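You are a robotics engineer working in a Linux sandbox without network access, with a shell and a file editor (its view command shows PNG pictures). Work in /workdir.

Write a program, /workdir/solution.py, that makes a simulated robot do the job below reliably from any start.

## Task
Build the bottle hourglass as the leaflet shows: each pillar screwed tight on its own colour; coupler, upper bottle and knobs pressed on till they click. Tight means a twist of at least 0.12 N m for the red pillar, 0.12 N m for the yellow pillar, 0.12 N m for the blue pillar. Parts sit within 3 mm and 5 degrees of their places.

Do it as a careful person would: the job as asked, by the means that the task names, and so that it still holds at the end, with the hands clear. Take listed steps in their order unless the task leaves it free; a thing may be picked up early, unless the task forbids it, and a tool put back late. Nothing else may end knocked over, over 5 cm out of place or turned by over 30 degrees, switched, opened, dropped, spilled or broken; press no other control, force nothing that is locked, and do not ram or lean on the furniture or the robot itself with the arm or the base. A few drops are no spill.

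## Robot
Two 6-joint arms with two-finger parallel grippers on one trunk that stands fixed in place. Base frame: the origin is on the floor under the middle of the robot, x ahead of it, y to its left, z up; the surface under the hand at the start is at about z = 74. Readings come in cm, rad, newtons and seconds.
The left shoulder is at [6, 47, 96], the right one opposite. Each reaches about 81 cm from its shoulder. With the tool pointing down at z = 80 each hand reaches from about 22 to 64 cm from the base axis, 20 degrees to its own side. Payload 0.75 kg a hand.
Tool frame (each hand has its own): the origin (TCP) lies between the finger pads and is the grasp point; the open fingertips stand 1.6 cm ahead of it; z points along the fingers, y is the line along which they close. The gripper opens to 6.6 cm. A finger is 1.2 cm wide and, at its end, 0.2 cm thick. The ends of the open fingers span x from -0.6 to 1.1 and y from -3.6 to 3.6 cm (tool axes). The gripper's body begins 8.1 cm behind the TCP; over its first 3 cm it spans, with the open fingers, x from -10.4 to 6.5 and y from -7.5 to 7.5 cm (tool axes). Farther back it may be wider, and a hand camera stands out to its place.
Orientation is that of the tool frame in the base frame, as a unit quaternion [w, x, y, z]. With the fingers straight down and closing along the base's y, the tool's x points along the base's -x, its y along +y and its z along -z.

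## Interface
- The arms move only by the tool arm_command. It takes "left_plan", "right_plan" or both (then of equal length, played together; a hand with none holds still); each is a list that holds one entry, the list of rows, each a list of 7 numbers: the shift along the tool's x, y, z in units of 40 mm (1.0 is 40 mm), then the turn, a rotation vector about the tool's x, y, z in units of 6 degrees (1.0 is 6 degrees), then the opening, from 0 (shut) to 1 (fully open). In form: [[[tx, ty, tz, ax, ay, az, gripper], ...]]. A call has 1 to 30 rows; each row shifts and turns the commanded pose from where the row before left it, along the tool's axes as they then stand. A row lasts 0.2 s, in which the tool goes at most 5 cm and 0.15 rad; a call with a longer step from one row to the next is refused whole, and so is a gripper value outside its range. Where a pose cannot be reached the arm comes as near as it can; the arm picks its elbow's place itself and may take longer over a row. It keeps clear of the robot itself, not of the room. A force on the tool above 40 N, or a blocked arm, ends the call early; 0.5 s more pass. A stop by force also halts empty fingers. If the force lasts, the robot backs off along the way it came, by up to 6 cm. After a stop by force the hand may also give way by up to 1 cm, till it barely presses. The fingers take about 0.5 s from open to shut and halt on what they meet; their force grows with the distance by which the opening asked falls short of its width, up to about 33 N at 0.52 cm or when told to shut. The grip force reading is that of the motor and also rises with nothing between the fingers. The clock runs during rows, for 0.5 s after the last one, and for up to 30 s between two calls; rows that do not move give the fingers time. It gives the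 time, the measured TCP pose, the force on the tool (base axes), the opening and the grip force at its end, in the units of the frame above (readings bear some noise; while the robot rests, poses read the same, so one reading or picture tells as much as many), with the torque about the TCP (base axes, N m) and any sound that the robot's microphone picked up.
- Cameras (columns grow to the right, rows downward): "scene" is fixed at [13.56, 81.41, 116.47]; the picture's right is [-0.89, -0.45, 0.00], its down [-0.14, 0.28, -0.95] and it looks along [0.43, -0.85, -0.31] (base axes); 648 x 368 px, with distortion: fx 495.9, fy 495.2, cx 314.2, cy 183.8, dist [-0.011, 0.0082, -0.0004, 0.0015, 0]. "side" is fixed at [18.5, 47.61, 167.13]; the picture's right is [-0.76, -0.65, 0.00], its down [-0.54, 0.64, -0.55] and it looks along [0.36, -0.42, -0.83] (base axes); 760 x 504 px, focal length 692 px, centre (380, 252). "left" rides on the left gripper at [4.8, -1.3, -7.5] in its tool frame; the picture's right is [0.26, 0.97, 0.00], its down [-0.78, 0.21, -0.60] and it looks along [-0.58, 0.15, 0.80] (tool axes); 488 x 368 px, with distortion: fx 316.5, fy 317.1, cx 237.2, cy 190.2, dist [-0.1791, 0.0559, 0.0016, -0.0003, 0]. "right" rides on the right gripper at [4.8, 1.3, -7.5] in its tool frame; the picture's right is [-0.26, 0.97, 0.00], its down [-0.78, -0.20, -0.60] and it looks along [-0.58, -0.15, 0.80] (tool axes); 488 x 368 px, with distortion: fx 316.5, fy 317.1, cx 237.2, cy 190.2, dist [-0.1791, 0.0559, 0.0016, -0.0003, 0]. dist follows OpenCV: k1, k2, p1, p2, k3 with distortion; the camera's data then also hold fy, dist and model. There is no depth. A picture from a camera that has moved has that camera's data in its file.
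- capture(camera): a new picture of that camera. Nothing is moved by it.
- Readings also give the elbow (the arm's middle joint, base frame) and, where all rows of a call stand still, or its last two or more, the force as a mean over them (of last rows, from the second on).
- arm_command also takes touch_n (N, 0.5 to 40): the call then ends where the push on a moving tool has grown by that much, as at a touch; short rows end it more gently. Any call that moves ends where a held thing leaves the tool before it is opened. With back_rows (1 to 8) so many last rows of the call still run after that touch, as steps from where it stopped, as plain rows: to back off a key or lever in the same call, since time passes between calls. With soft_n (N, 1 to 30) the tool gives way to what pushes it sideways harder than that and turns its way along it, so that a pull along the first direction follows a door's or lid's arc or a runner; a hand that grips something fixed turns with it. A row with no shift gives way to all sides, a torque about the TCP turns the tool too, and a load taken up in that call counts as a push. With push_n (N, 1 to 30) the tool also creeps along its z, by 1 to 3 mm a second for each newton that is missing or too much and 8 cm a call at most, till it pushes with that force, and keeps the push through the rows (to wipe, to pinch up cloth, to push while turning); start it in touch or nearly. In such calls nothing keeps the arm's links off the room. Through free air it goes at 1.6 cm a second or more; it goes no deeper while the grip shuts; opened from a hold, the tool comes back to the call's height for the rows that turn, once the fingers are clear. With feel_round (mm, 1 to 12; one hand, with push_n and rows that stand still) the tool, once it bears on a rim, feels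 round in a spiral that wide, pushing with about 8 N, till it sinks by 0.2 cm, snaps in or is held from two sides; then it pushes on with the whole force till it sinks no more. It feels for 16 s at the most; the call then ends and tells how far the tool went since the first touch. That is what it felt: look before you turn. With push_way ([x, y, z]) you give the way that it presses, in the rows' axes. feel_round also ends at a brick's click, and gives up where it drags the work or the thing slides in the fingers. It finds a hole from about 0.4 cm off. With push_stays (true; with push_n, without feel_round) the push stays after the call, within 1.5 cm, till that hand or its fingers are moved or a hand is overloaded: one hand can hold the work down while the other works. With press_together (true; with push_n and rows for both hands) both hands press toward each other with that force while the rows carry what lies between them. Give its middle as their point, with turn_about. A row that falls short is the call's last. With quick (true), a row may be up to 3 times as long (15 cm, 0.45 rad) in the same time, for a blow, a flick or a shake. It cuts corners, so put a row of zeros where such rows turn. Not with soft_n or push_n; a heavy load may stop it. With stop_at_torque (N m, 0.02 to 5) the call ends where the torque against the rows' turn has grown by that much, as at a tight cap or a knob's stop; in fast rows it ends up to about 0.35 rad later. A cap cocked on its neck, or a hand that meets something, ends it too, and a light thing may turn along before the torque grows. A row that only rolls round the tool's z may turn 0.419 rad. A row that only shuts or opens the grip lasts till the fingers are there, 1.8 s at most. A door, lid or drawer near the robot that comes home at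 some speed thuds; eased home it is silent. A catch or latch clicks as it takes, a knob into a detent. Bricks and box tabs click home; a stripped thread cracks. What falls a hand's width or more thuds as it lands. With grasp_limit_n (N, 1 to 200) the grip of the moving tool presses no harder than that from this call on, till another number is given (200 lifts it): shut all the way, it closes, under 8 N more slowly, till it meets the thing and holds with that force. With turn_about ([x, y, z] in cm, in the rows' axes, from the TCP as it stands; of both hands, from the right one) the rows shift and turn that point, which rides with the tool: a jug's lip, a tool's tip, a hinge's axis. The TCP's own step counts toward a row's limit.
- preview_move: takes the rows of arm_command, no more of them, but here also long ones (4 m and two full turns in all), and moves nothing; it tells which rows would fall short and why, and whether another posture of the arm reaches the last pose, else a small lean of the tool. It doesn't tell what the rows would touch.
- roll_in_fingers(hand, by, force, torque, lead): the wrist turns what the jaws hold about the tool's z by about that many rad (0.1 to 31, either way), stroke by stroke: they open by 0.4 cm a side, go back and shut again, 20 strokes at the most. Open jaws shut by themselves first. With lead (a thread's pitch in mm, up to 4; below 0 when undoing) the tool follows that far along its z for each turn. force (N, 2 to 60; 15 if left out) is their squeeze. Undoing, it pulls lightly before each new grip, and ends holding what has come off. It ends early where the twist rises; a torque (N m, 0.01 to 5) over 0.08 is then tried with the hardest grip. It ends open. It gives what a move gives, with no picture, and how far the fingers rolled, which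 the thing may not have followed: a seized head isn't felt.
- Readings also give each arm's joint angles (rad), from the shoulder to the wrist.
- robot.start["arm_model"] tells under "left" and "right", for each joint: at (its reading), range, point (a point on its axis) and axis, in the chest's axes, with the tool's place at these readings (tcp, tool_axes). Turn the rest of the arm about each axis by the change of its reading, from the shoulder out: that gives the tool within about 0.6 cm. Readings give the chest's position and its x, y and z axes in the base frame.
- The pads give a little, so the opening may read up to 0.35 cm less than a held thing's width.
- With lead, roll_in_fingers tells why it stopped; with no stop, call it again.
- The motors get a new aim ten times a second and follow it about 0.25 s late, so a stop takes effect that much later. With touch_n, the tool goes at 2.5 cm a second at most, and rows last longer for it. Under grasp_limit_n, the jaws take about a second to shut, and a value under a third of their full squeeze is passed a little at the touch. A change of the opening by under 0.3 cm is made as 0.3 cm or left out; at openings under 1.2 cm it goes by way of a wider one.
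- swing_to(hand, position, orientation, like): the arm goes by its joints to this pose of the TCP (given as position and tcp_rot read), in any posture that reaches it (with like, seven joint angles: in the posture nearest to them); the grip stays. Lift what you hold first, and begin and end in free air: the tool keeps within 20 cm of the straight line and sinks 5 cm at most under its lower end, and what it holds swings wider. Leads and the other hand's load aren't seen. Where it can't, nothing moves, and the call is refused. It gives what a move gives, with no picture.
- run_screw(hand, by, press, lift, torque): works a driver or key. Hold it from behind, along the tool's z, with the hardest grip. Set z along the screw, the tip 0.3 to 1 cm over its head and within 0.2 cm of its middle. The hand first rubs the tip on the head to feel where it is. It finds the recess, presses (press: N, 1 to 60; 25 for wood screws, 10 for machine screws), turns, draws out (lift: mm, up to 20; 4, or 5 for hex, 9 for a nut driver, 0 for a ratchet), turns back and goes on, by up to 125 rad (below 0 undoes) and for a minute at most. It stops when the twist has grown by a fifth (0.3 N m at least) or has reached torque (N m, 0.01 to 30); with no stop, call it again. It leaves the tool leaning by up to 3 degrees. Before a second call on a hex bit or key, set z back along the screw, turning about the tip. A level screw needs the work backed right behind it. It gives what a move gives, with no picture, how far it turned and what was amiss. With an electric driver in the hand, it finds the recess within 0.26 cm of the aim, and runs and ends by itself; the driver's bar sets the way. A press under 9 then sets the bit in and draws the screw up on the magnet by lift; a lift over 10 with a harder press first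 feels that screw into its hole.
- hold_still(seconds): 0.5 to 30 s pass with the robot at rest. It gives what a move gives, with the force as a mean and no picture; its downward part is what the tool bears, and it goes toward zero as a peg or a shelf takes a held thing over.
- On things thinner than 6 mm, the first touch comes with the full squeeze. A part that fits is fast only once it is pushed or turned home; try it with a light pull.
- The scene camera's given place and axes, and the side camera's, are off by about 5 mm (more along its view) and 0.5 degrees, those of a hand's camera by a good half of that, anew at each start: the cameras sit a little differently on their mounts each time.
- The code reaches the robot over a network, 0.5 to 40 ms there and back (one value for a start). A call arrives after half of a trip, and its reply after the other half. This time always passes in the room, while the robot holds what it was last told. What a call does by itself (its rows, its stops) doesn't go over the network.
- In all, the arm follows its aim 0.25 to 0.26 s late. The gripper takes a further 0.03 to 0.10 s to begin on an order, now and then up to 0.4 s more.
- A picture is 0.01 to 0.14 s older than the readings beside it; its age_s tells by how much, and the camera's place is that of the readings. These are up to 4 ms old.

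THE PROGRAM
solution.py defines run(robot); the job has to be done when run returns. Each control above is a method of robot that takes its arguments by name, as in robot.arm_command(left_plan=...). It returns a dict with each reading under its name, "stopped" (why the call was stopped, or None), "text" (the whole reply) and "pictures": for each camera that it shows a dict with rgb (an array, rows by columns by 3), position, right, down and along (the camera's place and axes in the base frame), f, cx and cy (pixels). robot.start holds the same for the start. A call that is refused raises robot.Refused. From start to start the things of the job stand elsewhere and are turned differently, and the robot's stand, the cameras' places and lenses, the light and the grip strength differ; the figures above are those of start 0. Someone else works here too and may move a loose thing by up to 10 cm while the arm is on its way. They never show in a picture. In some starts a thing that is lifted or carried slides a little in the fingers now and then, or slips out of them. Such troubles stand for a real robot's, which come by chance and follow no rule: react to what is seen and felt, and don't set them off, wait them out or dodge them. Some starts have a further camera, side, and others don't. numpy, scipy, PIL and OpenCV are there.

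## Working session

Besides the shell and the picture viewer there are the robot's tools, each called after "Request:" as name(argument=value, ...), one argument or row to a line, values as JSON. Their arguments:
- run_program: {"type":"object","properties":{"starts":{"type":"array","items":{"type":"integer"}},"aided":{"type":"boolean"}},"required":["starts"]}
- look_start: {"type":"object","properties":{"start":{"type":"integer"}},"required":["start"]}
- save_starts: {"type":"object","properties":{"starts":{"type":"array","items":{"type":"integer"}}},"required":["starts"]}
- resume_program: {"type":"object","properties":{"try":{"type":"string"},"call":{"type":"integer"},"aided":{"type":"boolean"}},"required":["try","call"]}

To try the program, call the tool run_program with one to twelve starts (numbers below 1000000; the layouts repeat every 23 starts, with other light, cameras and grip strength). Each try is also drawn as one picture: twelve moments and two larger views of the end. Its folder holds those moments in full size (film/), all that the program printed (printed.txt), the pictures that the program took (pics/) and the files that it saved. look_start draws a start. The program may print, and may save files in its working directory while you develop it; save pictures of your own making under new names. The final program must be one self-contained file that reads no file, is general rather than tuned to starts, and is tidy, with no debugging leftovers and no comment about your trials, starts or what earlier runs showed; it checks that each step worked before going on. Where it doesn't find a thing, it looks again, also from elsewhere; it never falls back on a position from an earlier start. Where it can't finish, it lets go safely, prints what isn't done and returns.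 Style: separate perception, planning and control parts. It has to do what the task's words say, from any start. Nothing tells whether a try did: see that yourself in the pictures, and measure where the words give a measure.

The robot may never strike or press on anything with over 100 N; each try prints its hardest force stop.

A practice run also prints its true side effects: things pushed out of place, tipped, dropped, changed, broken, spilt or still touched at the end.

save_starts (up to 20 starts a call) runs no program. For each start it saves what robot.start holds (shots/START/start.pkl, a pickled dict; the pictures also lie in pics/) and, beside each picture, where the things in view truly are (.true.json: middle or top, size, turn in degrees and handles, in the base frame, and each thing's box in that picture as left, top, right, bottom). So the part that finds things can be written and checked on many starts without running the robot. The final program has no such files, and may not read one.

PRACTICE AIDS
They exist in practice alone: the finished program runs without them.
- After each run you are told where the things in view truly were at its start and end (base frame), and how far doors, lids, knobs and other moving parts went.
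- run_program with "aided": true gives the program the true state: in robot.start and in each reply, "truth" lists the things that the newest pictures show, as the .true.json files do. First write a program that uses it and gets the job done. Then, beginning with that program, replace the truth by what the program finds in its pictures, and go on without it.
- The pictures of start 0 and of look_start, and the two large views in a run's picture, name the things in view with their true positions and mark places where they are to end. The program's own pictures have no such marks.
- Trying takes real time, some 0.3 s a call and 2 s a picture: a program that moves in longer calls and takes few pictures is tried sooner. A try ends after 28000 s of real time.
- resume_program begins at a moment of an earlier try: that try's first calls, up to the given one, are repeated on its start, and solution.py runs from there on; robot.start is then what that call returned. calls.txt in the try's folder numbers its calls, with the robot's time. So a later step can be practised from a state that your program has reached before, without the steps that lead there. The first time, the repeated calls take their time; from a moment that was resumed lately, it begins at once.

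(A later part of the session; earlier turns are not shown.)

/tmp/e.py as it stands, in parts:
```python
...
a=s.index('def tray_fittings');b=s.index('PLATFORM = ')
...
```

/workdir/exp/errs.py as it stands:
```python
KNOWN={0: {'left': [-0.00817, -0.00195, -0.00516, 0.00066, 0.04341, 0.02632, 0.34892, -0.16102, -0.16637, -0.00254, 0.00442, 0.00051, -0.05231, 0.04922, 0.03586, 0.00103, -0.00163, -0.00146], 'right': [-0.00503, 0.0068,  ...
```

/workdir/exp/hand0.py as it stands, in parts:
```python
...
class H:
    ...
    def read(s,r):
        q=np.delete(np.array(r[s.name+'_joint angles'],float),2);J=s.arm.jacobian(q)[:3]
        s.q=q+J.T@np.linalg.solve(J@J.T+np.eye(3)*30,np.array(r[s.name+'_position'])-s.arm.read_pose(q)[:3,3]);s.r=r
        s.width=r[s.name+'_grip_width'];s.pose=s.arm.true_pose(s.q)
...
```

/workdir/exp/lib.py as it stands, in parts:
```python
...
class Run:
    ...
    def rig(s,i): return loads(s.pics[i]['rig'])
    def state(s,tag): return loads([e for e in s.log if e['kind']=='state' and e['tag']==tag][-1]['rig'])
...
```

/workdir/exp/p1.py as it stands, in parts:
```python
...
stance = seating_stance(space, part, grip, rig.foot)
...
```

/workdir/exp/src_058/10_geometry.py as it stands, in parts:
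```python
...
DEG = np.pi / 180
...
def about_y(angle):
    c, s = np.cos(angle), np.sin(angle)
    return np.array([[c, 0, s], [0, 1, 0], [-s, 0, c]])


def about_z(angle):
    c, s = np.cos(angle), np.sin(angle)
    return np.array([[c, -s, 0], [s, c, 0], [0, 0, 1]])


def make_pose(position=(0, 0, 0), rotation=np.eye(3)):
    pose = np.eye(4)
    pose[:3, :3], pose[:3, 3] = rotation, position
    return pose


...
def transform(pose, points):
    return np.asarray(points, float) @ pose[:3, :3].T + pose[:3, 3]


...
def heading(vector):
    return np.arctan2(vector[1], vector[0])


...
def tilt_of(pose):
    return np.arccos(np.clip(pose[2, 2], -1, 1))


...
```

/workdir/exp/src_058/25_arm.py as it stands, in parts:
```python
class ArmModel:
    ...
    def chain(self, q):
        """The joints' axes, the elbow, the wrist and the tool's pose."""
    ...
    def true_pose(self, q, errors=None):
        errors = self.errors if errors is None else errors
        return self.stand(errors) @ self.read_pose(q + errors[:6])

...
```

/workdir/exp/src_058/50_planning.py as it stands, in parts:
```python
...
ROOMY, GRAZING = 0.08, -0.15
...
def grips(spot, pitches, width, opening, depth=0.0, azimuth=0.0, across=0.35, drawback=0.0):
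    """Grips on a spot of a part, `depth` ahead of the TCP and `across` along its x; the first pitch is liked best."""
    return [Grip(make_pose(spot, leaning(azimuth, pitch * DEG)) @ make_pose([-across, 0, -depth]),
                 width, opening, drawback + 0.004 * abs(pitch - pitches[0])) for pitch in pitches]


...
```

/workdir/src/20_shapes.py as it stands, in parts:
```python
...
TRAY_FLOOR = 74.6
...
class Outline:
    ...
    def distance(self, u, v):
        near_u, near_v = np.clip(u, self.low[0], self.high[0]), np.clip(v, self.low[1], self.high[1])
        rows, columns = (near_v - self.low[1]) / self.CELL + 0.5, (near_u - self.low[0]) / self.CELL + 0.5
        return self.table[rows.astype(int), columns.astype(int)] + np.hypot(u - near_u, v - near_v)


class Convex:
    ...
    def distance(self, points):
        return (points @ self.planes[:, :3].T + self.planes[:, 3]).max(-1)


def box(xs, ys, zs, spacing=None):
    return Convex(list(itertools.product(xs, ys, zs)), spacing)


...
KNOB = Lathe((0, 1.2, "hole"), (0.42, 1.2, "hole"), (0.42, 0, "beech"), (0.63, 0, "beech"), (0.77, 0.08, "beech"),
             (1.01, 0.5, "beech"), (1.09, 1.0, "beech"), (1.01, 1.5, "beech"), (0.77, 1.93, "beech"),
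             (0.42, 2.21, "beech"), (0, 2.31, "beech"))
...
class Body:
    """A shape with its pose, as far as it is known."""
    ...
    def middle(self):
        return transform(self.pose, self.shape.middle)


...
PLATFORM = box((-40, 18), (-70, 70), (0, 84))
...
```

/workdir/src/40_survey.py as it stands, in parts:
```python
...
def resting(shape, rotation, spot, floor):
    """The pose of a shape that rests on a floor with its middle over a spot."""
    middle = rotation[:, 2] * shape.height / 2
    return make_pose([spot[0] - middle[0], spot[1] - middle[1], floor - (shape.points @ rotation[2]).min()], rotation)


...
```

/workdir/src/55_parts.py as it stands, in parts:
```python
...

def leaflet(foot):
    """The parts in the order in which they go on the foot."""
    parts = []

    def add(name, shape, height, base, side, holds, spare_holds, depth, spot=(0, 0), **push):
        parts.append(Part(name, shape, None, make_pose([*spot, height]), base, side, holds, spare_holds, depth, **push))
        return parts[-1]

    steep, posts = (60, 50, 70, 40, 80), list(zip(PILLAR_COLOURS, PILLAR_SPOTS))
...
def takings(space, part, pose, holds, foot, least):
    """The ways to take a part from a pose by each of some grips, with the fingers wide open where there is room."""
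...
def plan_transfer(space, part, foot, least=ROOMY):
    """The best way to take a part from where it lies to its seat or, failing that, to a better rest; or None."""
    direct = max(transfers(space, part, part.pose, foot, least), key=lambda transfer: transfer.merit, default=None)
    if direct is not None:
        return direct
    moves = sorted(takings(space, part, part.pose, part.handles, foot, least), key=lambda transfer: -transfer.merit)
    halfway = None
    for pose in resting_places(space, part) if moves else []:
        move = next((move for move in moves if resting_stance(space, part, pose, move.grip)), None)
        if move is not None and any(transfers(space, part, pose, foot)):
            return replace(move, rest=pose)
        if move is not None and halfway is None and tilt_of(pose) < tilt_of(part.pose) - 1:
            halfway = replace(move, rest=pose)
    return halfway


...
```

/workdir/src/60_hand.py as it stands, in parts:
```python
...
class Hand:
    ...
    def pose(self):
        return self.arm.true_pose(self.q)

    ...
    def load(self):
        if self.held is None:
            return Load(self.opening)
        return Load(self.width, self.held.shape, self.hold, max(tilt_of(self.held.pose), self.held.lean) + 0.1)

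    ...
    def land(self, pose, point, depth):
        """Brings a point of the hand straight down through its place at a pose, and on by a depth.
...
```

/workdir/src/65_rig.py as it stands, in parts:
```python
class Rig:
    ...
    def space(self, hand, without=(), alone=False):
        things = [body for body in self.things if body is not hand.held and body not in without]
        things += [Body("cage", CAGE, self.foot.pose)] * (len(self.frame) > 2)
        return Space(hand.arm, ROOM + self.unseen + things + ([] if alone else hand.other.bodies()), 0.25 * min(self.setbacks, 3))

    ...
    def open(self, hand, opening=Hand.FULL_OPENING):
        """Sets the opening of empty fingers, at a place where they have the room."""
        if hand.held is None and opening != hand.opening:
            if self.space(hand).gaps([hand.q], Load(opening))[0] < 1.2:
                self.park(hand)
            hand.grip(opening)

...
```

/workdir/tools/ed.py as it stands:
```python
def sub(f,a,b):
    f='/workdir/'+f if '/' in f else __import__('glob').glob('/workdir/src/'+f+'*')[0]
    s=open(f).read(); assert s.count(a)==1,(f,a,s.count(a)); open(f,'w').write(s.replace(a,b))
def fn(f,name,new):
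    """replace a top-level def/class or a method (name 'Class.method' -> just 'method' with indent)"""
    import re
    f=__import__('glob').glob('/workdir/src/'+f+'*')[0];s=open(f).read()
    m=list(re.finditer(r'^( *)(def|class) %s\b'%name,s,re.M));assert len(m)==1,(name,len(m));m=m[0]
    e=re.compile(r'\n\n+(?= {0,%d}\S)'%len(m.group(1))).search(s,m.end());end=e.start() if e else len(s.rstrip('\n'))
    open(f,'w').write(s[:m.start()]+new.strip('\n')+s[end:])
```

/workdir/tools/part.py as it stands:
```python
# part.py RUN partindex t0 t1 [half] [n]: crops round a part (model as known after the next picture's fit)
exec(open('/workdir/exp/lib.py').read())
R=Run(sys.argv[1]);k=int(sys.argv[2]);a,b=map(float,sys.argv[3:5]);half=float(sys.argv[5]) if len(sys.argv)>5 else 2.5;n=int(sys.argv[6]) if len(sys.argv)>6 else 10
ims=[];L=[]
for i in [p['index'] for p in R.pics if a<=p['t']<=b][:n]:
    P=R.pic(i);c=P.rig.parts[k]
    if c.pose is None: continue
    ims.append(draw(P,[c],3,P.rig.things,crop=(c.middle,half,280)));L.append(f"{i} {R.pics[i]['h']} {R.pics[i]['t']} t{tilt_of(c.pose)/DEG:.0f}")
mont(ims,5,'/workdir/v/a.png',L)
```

View /workdir/v/a.png

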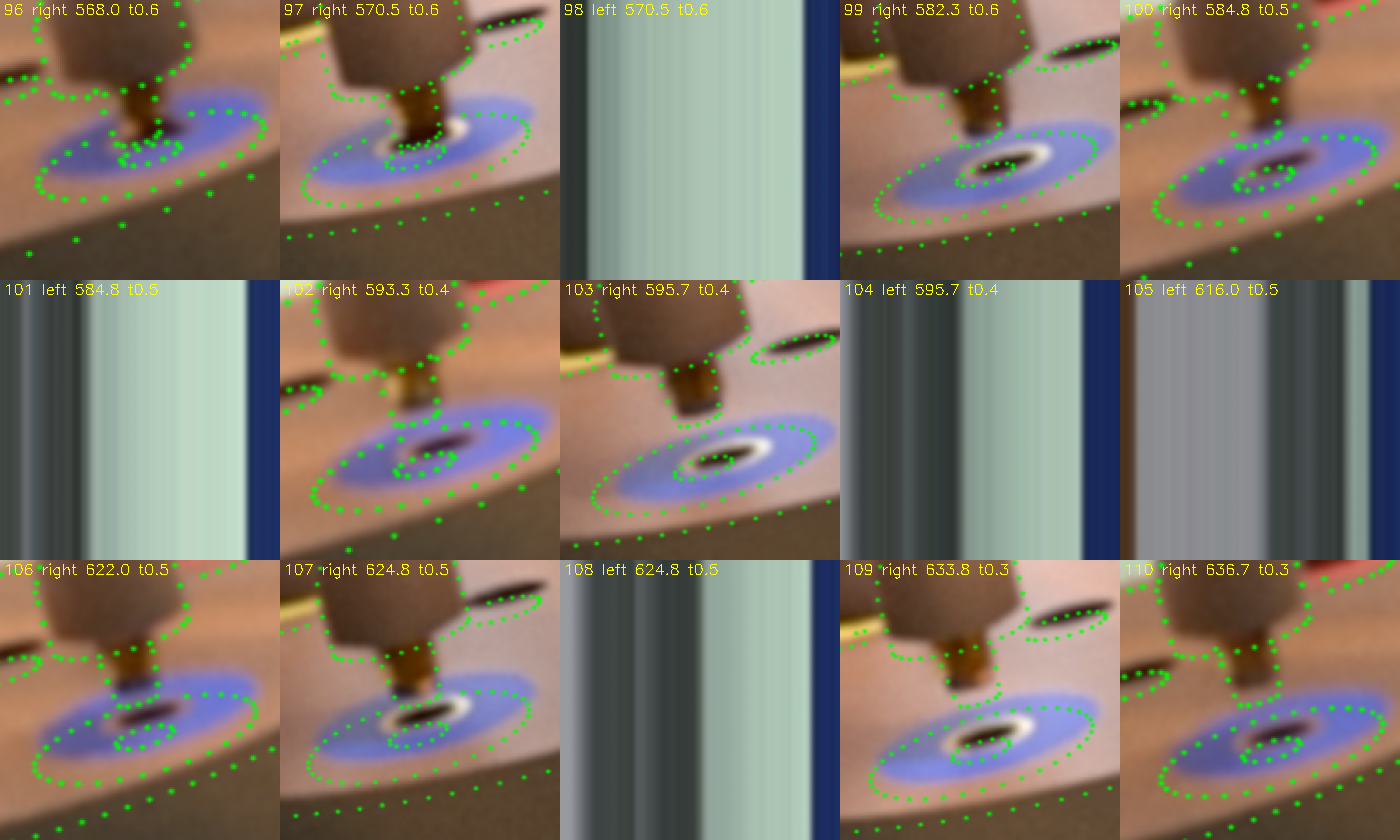

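```bash
cd /workdir; cat > exp/q2.py <<'E'
import sys,pickle,glob,re,numpy as np
np.set_printoptions(precision=3,suppress=True,linewidth=200)
num=lambda s:[float(x) for x in re.findall(r'-?\d+\.?\d*(?:e-?\d+)?',s)]
seqs=[]
for d in sorted(glob.glob('/workdir/runs/05[789]*')+glob.glob('/workdir/runs/06*')):
    try: f=open(d+'/log.pkl','rb')
    except: continue
    cur=None;name=None;land=None
    while True:
        try: e=pickle.load(f)
        except EOFError: break
        if e['kind']=='rows' and e['h']=='left': lz=e['pose'][:3,2]
        if e['kind']!='say': continue
        t=e['text']
        if t.startswith('took'):
            name=t[5:].split(' ')[1] ;cur=[];seqs.append((d[-12:],name,cur))
        if t.startswith('land'): land=num(t)
        if t.startswith('enter') and cur is not None:
            v=num(t);cur.append(dict(off=np.array(v[:3]),miss=np.array(v[3:6]),land=np.array(land[:3]),z=lz,ok=v[5]<-0.25))
        if t.startswith('stir') and cur:
            v=num(t);cur[-1]['ok']=v[2]<-0.25;cur[-1]['stir']=np.array(v[:3])
pickle.dump(seqs,open('/tmp/seqs.pkl','wb'))
P=[s for s in seqs if s[1]=='pillar' and s[2]]
def loc(a,v):
    f=a['z'][:2]/np.linalg.norm(a['z'][:2]);return np.array([v[:2]@f,f[0]*v[1]-f[1]*v[0]])
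A=[a for s in P for a in s[2]]
print(len(P),len(A),'first ok',np.mean([s[2][0]['ok'] for s in P]),'later ok',np.mean([a['ok'] for s in P for a in s[2][1:]]))
for nm,sel in(('ok',[a for a in A if a['ok']]),('fail',[a for a in A if not a['ok']])):
    M=np.array([loc(a,a['miss']) for a in sel]);print(nm,len(sel),'miss',M.mean(0),M.std(0))
    M=np.array([loc(a,a['off']+a['land']) for a in sel]);print(nm,len(sel),'pre',M.mean(0),M.std(0))
D=np.array([loc(a,a['miss']-a['off']) for a in A if a['miss'][2]>-0.2]);print('drift',D.mean(0),D.std(0))
D=np.array([loc(a,a['miss']-a['off']-a['land']) for a in A if a['miss'][2]>-0.2]);print('drift after halt',D.mean(0),D.std(0))
X=np.array([(loc(a,a['miss']-a['off']),loc(b,b['miss']-b['off'])) for s in P for a,b in zip(s[2],s[2][1:])])
print('autocorr',[np.corrcoef(X[:,0,k],X[:,1,k])[0,1] for k in(0,1)],len(X))
for k in (0,1):
  for lo in np.arange(-0.25,0.2,0.05):
    s=[a['ok'] for a in A if lo<=loc(a,a['miss'])[k]<lo+.05];s2=[a['ok'] for a in A if lo<=loc(a,a['off']+a['land'])[k]<lo+.05]
    print(k,round(lo,2),len(s),round(np.mean(s),2) if s else '', '| pre',len(s2),round(np.mean(s2),2) if s2 else '')
E
python exp/q2.py
```

```text
129 215 first ok 0.689922480620155 later ok 0.43023255813953487
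ok 126 miss [0.004 0.01 ] [0.092 0.053]
ok 126 pre [-0.051  0.004] [0.05  0.044]
fail 89 miss [ 0.233 -0.019] [0.178 0.096]
fail 89 pre [-0.038  0.004] [0.074 0.05 ]
drift [ 0.261 -0.02 ] [0.153 0.089]
drift after halt [ 0.268 -0.02 ] [0.151 0.089]
autocorr [np.float64(0.44191461935673687), np.float64(0.47900542223080983)] 86
0 -0.25 1 0.0 | pre 1 0.0
0 -0.2 3 0.67 | pre 3 0.33
0 -0.15 13 0.77 | pre 37 0.54
0 -0.1 24 0.88 | pre 67 0.7
0 -0.05 39 0.92 | pre 59 0.64
0 -0.0 31 1.0 | pre 33 0.45
0 0.05 15 0.73 | pre 11 0.45
0 0.1 11 0.27 | pre 4 0.0
0 0.15 16 0.44 | pre 0 
1 -0.25 1 0.0 | pre 0 
1 -0.2 7 0.29 | pre 0 
1 -0.15 10 0.2 | pre 2 0.0
1 -0.1 34 0.29 | pre 29 0.59
1 -0.05 55 0.71 | pre 66 0.56
1 -0.0 58 0.79 | pre 77 0.65
1 0.05 34 0.71 | pre 37 0.54
1 0.1 8 0.25 | pre 4 0.5
1 0.15 7 0.14 | pre 0 
```

```bash
cd /workdir; cat > exp/q3.py <<'E'
import sys,pickle,glob,re,numpy as np
np.set_printoptions(precision=2,suppress=True,linewidth=200)
for d in sorted(glob.glob('/workdir/runs/06*')):
    f=open(d+'/log.pkl','rb');last={}
    while True:
        try: e=pickle.load(f)
        except EOFError: break
        if e['kind'] in('rows','swing'):
            if 'out of reach' in e['r']['text']:
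                t=e['r']['text'];i=t.index('out of reach')
                print(d[-3:],e['r']['t'],e['h'],e['kind'],'from',last.get(e['h']),'q',e['q'],re.sub(r'\s+',' ',t[max(0,i-90):i+150]))
            last[e['h']]=e['q']
E
python exp/q3.py; cat src/25_arm.py | sed -n 20,148p
```

```text
694 926.2 left rows from [ 0.77 -0.85  2.68 -0.17  1.08  1.1 ] q [ 0.77 -0.76  2.8  -0.17  0.88  1.11] 71, -0.756, 0.0, 2.801, -0.173, 0.88, 1.112] left_elbow: [-5.61, 58.29, 121.91] left hand out of reach, approached as far as the arm can: row 2 (row 2: the arm would meet the robot's body; short by 0.7 cm and 0.0 rad) right_position: [42.14
694 926.2 left swing from [ 0.77 -0.76  2.8  -0.17  0.88  1.11] q [ 0.77 -0.76  2.8  -0.17  0.88  1.11] 71, -0.756, 0.0, 2.801, -0.173, 0.88, 1.112] left_elbow: [-5.61, 58.29, 121.91] left hand out of reach, approached as far as the arm can: row 2 (row 2: the arm would meet the robot's body; short by 0.7 cm and 0.0 rad) right_position: [42.14
694 927.0 left rows from [ 0.77 -0.76  2.8  -0.17  0.88  1.11] q [ 0.77 -0.76  2.8  -0.17  0.88  1.11] 1, -0.756, 0.0, 2.803, -0.175, 0.878, 1.112] left_elbow: [-5.61, 58.29, 121.91] left hand out of reach, approached as far as the arm can: row 1 (row 1: the arm would meet the robot's body; short by 0.9 cm and 0.017 rad) right_position: [42.
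925 1485.7 right rows from [ 1.24  0.2   2.29  0.63 -0.85 -0.33] q [ 1.36  0.1   2.06  0.21 -0.02  0.19] 36, 0.099, 0.0, 2.061, 0.209, -0.016, 0.187] right_elbow: [7.89, -38.3, 125.3] right hand out of reach, approached as far as the arm can: row 10 (row 10: the arm can't take that pose from this posture; short by 1.7 cm and 0.07 rad) right jo
931 726.0 left rows from [0.53 0.4  2.05 0.25 0.94 0.21] q [-1.02 -0.7   2.54  0.18  1.69 -1.61] .016, -0.7, 0.0, 2.539, 0.178, 1.686, -1.606] left_elbow: [-1.8, 34.51, 122.81] left hand out of reach, approached as far as the arm can: row 12 (row 12: the arm would meet the robot's body; short by 2.3 cm and 0.07 rad) right_position: [35
931 727.0 left rows from [-1.02 -0.7   2.54  0.18  1.69 -1.61] q [-0.95 -0.69  2.54  0.14  1.65 -1.62] 9, -0.688, 0.0, 2.543, 0.138, 1.651, -1.618] left_elbow: [-2.39, 35.31, 122.99] left hand out of reach, approached as far as the arm can: row 2 (row 2: the arm would meet the robot's body; short by 0.9 cm and 0.122 rad) right_position: [35.
937 431.2 right rows from [ 0.75  0.54  2.04  1.81  0.59 -2.25] q [ 0.78  0.3   2.17  1.2   0.02 -1.59]  0.297, 0.0, 2.173, 1.203, 0.016, -1.595] right_elbow: [16.28, -36.82, 123.01] right hand out of reach, approached as far as the arm can: row 11 (row 11: the arm can't take that pose from this posture; short by 1.4 cm and 0.07 rad) right jo
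938 527.7 right rows from [ 0.94  0.45  2.15 -0.59 -0.34  0.53] q [ 0.87  0.47  2.   -0.5  -0.01  0.25] 866, 0.475, 0.0, 2.0, -0.497, -0.01, 0.253] right_elbow: [18.3, -32.47, 120.0] right hand out of reach, approached as far as the arm can: row 3 (row 3: the arm can't take that pose from this posture; short by 0.9 cm and 0.035 rad) right joi
        self.side = 1 if name == "left" else -1
        self.shoulder = points[1] + start["chest position"]
        self.limits = np.array(model["range"])[real].T
        self.upper = np.linalg.norm(points[3] - points[1])
        self.fore = np.linalg.norm(points[5] - points[3])
        self.hand = np.linalg.norm(model["tcp"] - points[5])
        outward = level(-self.side * at[0])
        self.crank = np.arctan2((points[3] - points[1]) @ outward, points[3][2] - points[1][2]) - at[1]
        self.mount = inverse(self.read_pose(at[real])) @ camera_pose(start["pictures"][name])
        self.errors = np.zeros(18)
        self.gripper = Gripper(self.side)

    def chain(self, q):
        """The joints' axes, the elbow, the wrist and the tool's pose."""
        waist = about_z(-self.side * q[0])
        elbow = self.shoulder + waist @ about_y(q[1] + self.crank)[:, 2] * self.upper
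        forearm = waist @ about_y(q[1] + q[2])
        wrist = elbow + forearm[:, 2] * self.fore
        rolled = forearm @ about_z(-self.side * q[3])
        tool = rolled @ about_y(q[4]) @ about_z(-self.side * q[5])
        axes = np.array([-self.side * UP, waist[:, 1], waist[:, 1], -self.side * forearm[:, 2],
                         rolled[:, 1], -self.side * tool[:, 2]])
        return axes, elbow, wrist, make_pose(wrist + tool[:, 2] * self.hand, tool)

    def read_pose(self, q):
        return self.chain(q)[3]

    def jacobian(self, q):
        axes, elbow, wrist, tool = self.chain(q)
        pivots = np.array([self.shoulder, self.shoulder, elbow, wrist, wrist, wrist])
        return np.c_[np.cross(axes, tool[:3, 3] - pivots), axes].T

    def stand(self, errors):
        return make_pose(self.shoulder) @ small_pose(errors[6:12]) @ make_pose(-self.shoulder)

    def true_pose(self, q, errors=None):
        errors = self.errors if errors is None else errors
        return self.stand(errors) @ self.read_pose(q + errors[:6])

    def true_mount(self, errors=None):
        return self.mount @ small_pose((self.errors if errors is None else errors)[12:])

    def true_camera(self, q, given, errors=None):
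        """Where the camera truly is, from the place that comes with its picture."""
        errors = self.errors if errors is None else errors
        return self.true_pose(q, errors) @ inverse(self.read_pose(q)) @ given @ small_pose(errors[12:])

    def readings_for(self, pose):
        """The two sets of joint readings, elbow up, at which the motors read this pose."""
        reach = pose[:3, 3] - pose[:3, 2] * self.hand - self.shoulder
        span, a, b = np.linalg.norm(reach), self.upper, self.fore
        if not 15 < span < a + b - 0.01:
            return []
        azimuth, slope = heading(reach), np.arctan2(np.hypot(*reach[:2]), reach[2])
        upper = slope - np.arccos((a * a + span * span - b * b) / (2 * a * span)) - self.crank
        fore = slope + np.arccos((b * b + span * span - a * a) / (2 * b * span))
        wrist = (about_z(azimuth) @ about_y(fore)).T @ pose[:3, :3]
        return [np.array([-self.side * azimuth, upper, fore - upper,
                          -self.side * np.arctan2(sign * wrist[1, 2], sign * wrist[0, 2]),
                          sign * np.arccos(np.clip(wrist[2, 2], -1, 1)),
                          -self.side * np.arctan2(sign * wrist[2, 1], -sign * wrist[2, 0])]) for sign in (1, -1)]

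    def nearest_reading(self, pose, like):
        return min(self.readings_for(pose), key=lambda q: np.abs(q - like).sum(), default=like)

    def postures(self, pose, spare=1.0):
        """The joint readings at which the true hand has this pose; `spare` scales the margins that they keep."""
        found = [q - self.errors[:6] for q in self.readings_for(inverse(self.stand(self.errors)) @ pose)]
        return [q for q in found if self.allows(q, spare, pose[0, 3] < 40 and pose[2, 3] < 100)]

    def allows(self, q, spare=1.0, near_platform=True):
        """Whether the robot takes a posture: it minds the joints' limits, and its platform as the motors read it."""
        return (q[2] - self.crank > self.ELBOW_STRAIGHT * spare
                and np.all(q > self.limits[0] + 0.06 * spare) and np.all(q < self.limits[1] - 0.06 * spare)
                and (not near_platform
                     or PLATFORM.distance(transform(self.read_pose(q), self.gripper.housing_points)).min() > spare - 0.6))

    def nearest_posture(self, pose, like, spare=1.0):
        return min(self.postures(pose, spare), key=lambda q: np.abs(q - like).sum(), default=None)

    def trace(self, q, poses, spacing=1.5, spare=1.0):
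        """The postures along straight lines from q through poses; None marks where they end or the wrist whips round."""
        start = self.true_pose(q)
        for pose in poses:
            change = difference(pose, start)
            count = int(max(np.linalg.norm(change[:3]), 20 * np.linalg.norm(change[3:])) / spacing) + 1
            for part in np.arange(1, count + 1) / count:
                last, q = q, self.nearest_posture(nudged(start, change * part), q, spare)
                if q is None or np.abs(q - last).max() > (0.37 - 0.25 * spare) * spacing:
                    yield None
                    return
                yield q
            start = pose

    def line(self, q, poses, spare=1.0):
        found = list(self.trace(q, poses, 1.5, spare))
        return None if found[-1] is None else found

    def strain(self, q):
        """How ill a posture suits fine work: a straight wrist or elbow, or a twisted forearm."""
        return (4 * max(0.0, 0.35 - abs(q[4])) + 2 * max(0.0, 0.55 - q[2] + self.crank)
                + 0.1 * abs(q[3]) + 0.5 * max(0.0, abs(q[3]) - 1.9) + 0.5 * max(0.0, abs(q[4]) - 1.3))

    def links(self, q):
        """The poses of the upper arm, the forearm and the tool, each with z along it."""
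        _, elbow, wrist, tool = self.chain(q + self.errors[:6])
        waist = about_z(-self.side * (q[0] + self.errors[0]))
        stand = self.stand(self.errors)
        return (stand @ make_pose(self.shoulder, waist @ about_y(q[1] + self.crank)),
                stand @ make_pose(elbow, waist @ about_y(q[1] + q[2])), stand @ tool)

    def bodies(self, q, opening):
        upper, forearm, tool = self.links(q)
        return ([Body("finger" if shape not in self.gripper.housing else "hand", shape, tool @ make_pose(place))
                 for shape, place in self.gripper.pieces(opening)]
                + [Body("arm", self.LINK, upper), Body("arm", self.LINK, forearm)])

    def gravity_torques(self, q):
        """The torque of the arm's weight about each joint, N m."""
        axes, elbow, wrist, tool = self.chain(q)
        hand, forearm, upper = 6.0 * tool[:3, 2], 1.3 * (wrist - elbow), 2.0 * (elbow - self.shoulder)
        levers = np.array([hand * 0, hand + forearm + upper, hand + forearm, hand, hand, hand])
        return 0.098 * np.sum(axes * np.cross(levers, -UP), axis=1)


def camera_pose(picture):
    u, _, vt = np.linalg.svd(np.c_[picture["right"], picture["down"], picture["along"]])
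    return make_pose(picture["position"], u @ vt)
```

```bash
cd /workdir; sed -n 1,19p src/25_arm.py; grep -n -A8 '^PLATFORM\|^ROOM' src/20_shapes.py; cat > exp/q4.py <<'E'
exec(open('/workdir/exp/lib.py').read())
R=Run('061_start931');rig=R.state('end');a=rig.left.arm
for q in ([ 0.77,-0.76,2.8,-0.17,0.88,1.11],[-1.02,-0.7,2.54,0.18,1.69,-1.61],[-0.95,-0.69,2.54,0.14,1.65,-1.62]):
    q=np.array(q);ax,el,wr,T=a.chain(q);H=transform(T,a.gripper.housing_points)
    print(wr,T[:3,3],T[:3,2],np.hypot(*(H-a.shoulder)[:,:2].T).min(),H[:,2].min(),PLATFORM.distance(H).min())
for e in R.log:
    if e['kind'] in('rows','swing') and 704<e['r']['t']<740 and e['h']=='left': print(e['r']['t'],e['kind'],e['q'],e['goal'],e['pose'][:3,3])
E
python exp/q4.py
```

```text
class ArmModel:
    """Kinematics of one arm, as its motors read it and as it truly stands.

    The true hand differs from the reading by an offset in each joint and a slight lean of the
    shoulder; the camera sits a little off its given place and has a colour cast. These errors are calibrated.
    """

    ERROR_SPREAD = np.r_[np.array([1.2, 0.7, 0.7, 3, 3, 3]) * DEG,
                         [0.15] * 3, [0.3 * DEG] * 3, [0.3] * 3, [0.3 * DEG] * 3]
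    ELBOW_STRAIGHT = 0.28
    LINK = box((-4, 4), (-4, 4), (-3, 32))
    cast = np.ones(3, np.float32)

    def __init__(self, name, start):
        model = start["arm_model"][name]
        real = [0, 1, 3, 4, 5, 6]
        points, at = np.array(model["point"]), np.array(model["at"])
        self.name = name
191:PLATFORM = box((-40, 18), (-70, 70), (0, 84))
192:ROOM = [Body("robot platform", PLATFORM, np.eye(4)), Body("leaflet", box((73.5, 100), (-70, 70), (0, 103)), np.eye(4))]
193-
194-
195-class Gripper:
196-    """The hull of a hand in its tool frame: convex pieces, and points on them with their padding."""
197-
198-    FINGER = ((1.47, -0.12, 0.85, 0.0, 0.2), (-3.6, -1.9, 1.85, 0.44, 2.25),
199-              (-5.1, -2.58, 2.7, 0.57, 2.5), (-6.0, -1.85, 1.9, 0.65, 2.3), (-7.5, -1.85, 1.85, 0.0, 2.3))
200-    CAMERA_MIDDLE, CAMERA_AXES = (5.26, -1.42, -8.14), ((0.26, 0.97, 0), (-0.78, 0.21, -0.6), (-0.58, 0.15, 0.8))
[ 13.48  39.76 108.27] [18.52 38.5  88.98] [ 0.25 -0.06 -0.97] 6.087053185694349 94.58873110406249 10.58873110406249
[ 13.41  59.05 114.79] [12.52 50.82 96.61] [-0.04 -0.41 -0.91] 2.4128882208779614 100.3208073381082 16.320807338108196
[ 14.35  58.66 114.65] [12.56 51.39 96.13] [-0.09 -0.36 -0.93] 2.8993108046615106 100.22896704902249 16.228967049022486
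704.3 rows [ 1.44  1.1   0.86  1.88 -1.72 -1.16] [ 1.44  1.11  0.84  1.89 -1.71 -1.15] [32.34 -0.85 86.96]
705.8 rows [ 1.5   1.13  0.76  1.9  -1.79 -1.2 ] [ 1.44  1.1   0.86  1.88 -1.72 -1.16] [29.25 -2.28 87.95]
713.6 rows [0.53 0.42 1.8  0.22 0.57 0.28] [ 1.5   1.14  0.75  1.89 -1.8  -1.21] [47.45 21.02 84.83]
714.4 rows [0.53 0.41 1.85 0.22 0.65 0.28] [ 1.5   1.14  0.75  1.89 -1.8  -1.21] [44.19 22.29 83.15]
715.5 swing [0.53 0.39 2.04 0.24 0.95 0.23] [0.53 0.41 1.85 0.22 0.65 0.28] [31.99 27.34 79.97]
717.2 rows [0.55 0.49 2.07 0.29 0.83 0.18] [0.53 0.39 2.04 0.24 0.95 0.23] [31.02 27.05 75.72]
718.1 rows [0.55 0.49 2.07 0.28 0.83 0.18] [0.54 0.49 2.07 0.28 0.83 0.18] [31.04 27.1  75.61]
718.8 rows [0.55 0.49 2.07 0.28 0.83 0.18] [0.55 0.49 2.07 0.28 0.83 0.18] [31.05 27.1  75.61]
720.1 rows [0.55 0.49 2.07 0.29 0.83 0.18] [0.55 0.49 2.07 0.28 0.83 0.18] [31.06 26.94 75.71]
721.7 rows [0.53 0.4  2.05 0.26 0.94 0.21] [0.55 0.49 2.07 0.29 0.83 0.18] [31.62 27.21 79.34]
723.0 rows [0.53 0.4  2.05 0.25 0.94 0.21] [0.53 0.4  2.05 0.26 0.93 0.21] [31.69 27.22 79.41]
726.0 rows [-1.02 -0.7   2.54  0.18  1.69 -1.61] [-1.02 -0.7   2.54  0.18  1.69 -1.61] [13.8  50.74 96.92]
727.0 rows [-0.95 -0.69  2.54  0.14  1.65 -1.62] [-0.95 -0.69  2.54  0.14  1.65 -1.62] [13.67 51.07 96.3 ]
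730.7 rows [ 1.47 -0.19  2.44 -0.64  1.03  1.86] [-0.95 -0.69  2.54  0.14  1.65 -1.62] [17.92 26.36 90.05]
731.7 swing [ 1.68 -0.16  2.44 -0.7   0.98  2.15] [ 1.48 -0.2   2.45 -0.63  1.03  1.85] [13.68 23.06 89.49]
736.5 rows [ 0.02  0.01  2.35  0.4   1.02 -1.82] [ 1.69 -0.16  2.44 -0.7   0.98  2.15] [30.   39.55 86.57]
737.5 swing [-0.1   0.03  2.35  0.48  1.02 -2.11] [ 0.02  0.01  2.35  0.4   1.03 -1.82] [31.24 41.42 86.47]
```

```bash
cd /workdir; python - <<'E'
exec(open('/workdir/tools/ed.py').read())
sub('20','''ROOM = [Body("robot platform", PLATFORM, np.eye(4)), Body("leaflet", box((73.5, 100), (-70, 70), (0, 103)), np.eye(4))]''',
'''ROOM = [Body("robot platform", PLATFORM, np.eye(4)), Body("leaflet", box((73.5, 100), (-70, 70), (0, 103)), np.eye(4)),
        *(Body("shoulder", box((-6, 6), (-6, 6), (0, 104)), make_pose([6, y, 0])) for y in (47, -47))]''')
sub('55','''def leaflet(foot):''','''def ball_handles(part):
    """Grips on a knob as on a ball: from above and at any heading, however it lies."""
    centre = make_pose(part.shape.middle, part.pose[:3, :3].T)
    return [replace(grip, pose=centre @ grip.pose) for azimuth in np.arange(12) * 30 * DEG
            for grip in grips([0, 0, 0.1], (62, 50, 40), 2.1, 3.0, 1.25, azimuth, across=0.65)]


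def leaflet(foot):''')
sub('55','''    moves = sorted(takings(space, part, part.pose, part.handles, foot, least), key=lambda transfer: -transfer.merit)
    halfway = None
''','''    moves = list(takings(space, part, part.pose, part.handles, foot, least))
    if not moves and part.shape is KNOB:
        moves = list(takings(space, part, part.pose, ball_handles(part), foot, least))
    moves.sort(key=lambda transfer: -transfer.merit)
    halfway = None
''')
E
cat > exp/q5.py <<'E'
exec(open('/workdir/exp/lib.py').read())
import time
R=Run('061_start937');rig=R.state('end');k=rig.parts[12];h=rig.left;rig.setbacks=0
print(k.pose[:3,3],k.middle,tilt_of(k.pose)/DEG,heading(k.pose[:3,2])/DEG,[(b.name,b.middle.round(1)) for b in rig.trays if np.linalg.norm(b.middle-k.middle)<6])
sp=rig.space(h,[k],alone=True)
for least in (ROOMY,GRAZING):
    t=time.time();T=plan_transfer(sp,k,rig.foot,least);print(least,time.time()-t,T and (T.merit,T.stance.merit,h.arm.true_pose(T.stance.q)[:3,2],T.opening,None if T.rest is None else (T.rest[:3,3],tilt_of(T.rest)/DEG)))
for hd in range(0,360,45):
    k.pose=resting(KNOB,about_z(hd*DEG)@about_y(100*DEG),k.middle,TRAY_FLOOR)
    t=time.time();T=plan_transfer(sp,k,rig.foot);print(hd,round(time.time()-t,1),T and (round(T.stance.merit,2),h.arm.true_pose(T.stance.q)[:3,2],None if T.rest is None else (T.rest[:3,3],round(tilt_of(T.rest)/DEG))))
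E
python exp/q5.py; python tools/part.py 061_start937 12 1385 1425 4 10
```

```text
[67.53 32.34 75.69] [66.71 31.54 75.8 ] 84.40626727051263 -135.71617176258704 [('stand', array([64.4, 32.6, 76.1]))]
0.08 2.0000991821289062 None
-0.15 3.168170213699341 (np.float64(0.07338249653169222), np.float64(-0.053235006936615564), array([ 0.41, -0.23, -0.88]), 4.0, (array([31.85, 19.  , 74.99]), np.float64(84.40626727051263)))
0 2.3 (np.float64(0.16), array([ 0.4 , -0.02, -0.92]), (array([31.86, 19.  , 75.26]), 100))
45 1.6 None
90 1.6 None
135 1.8 None
180 2.4 (np.float64(0.13), array([ 0.41,  0.02, -0.91]), (array([31.86, 19.  , 75.26]), 100))
225 2.6 (np.float64(0.17), array([ 0.39, -0.04, -0.92]), (array([31.86, 19.  , 75.26]), 100))
270 1.8 None
315 1.7 None
```

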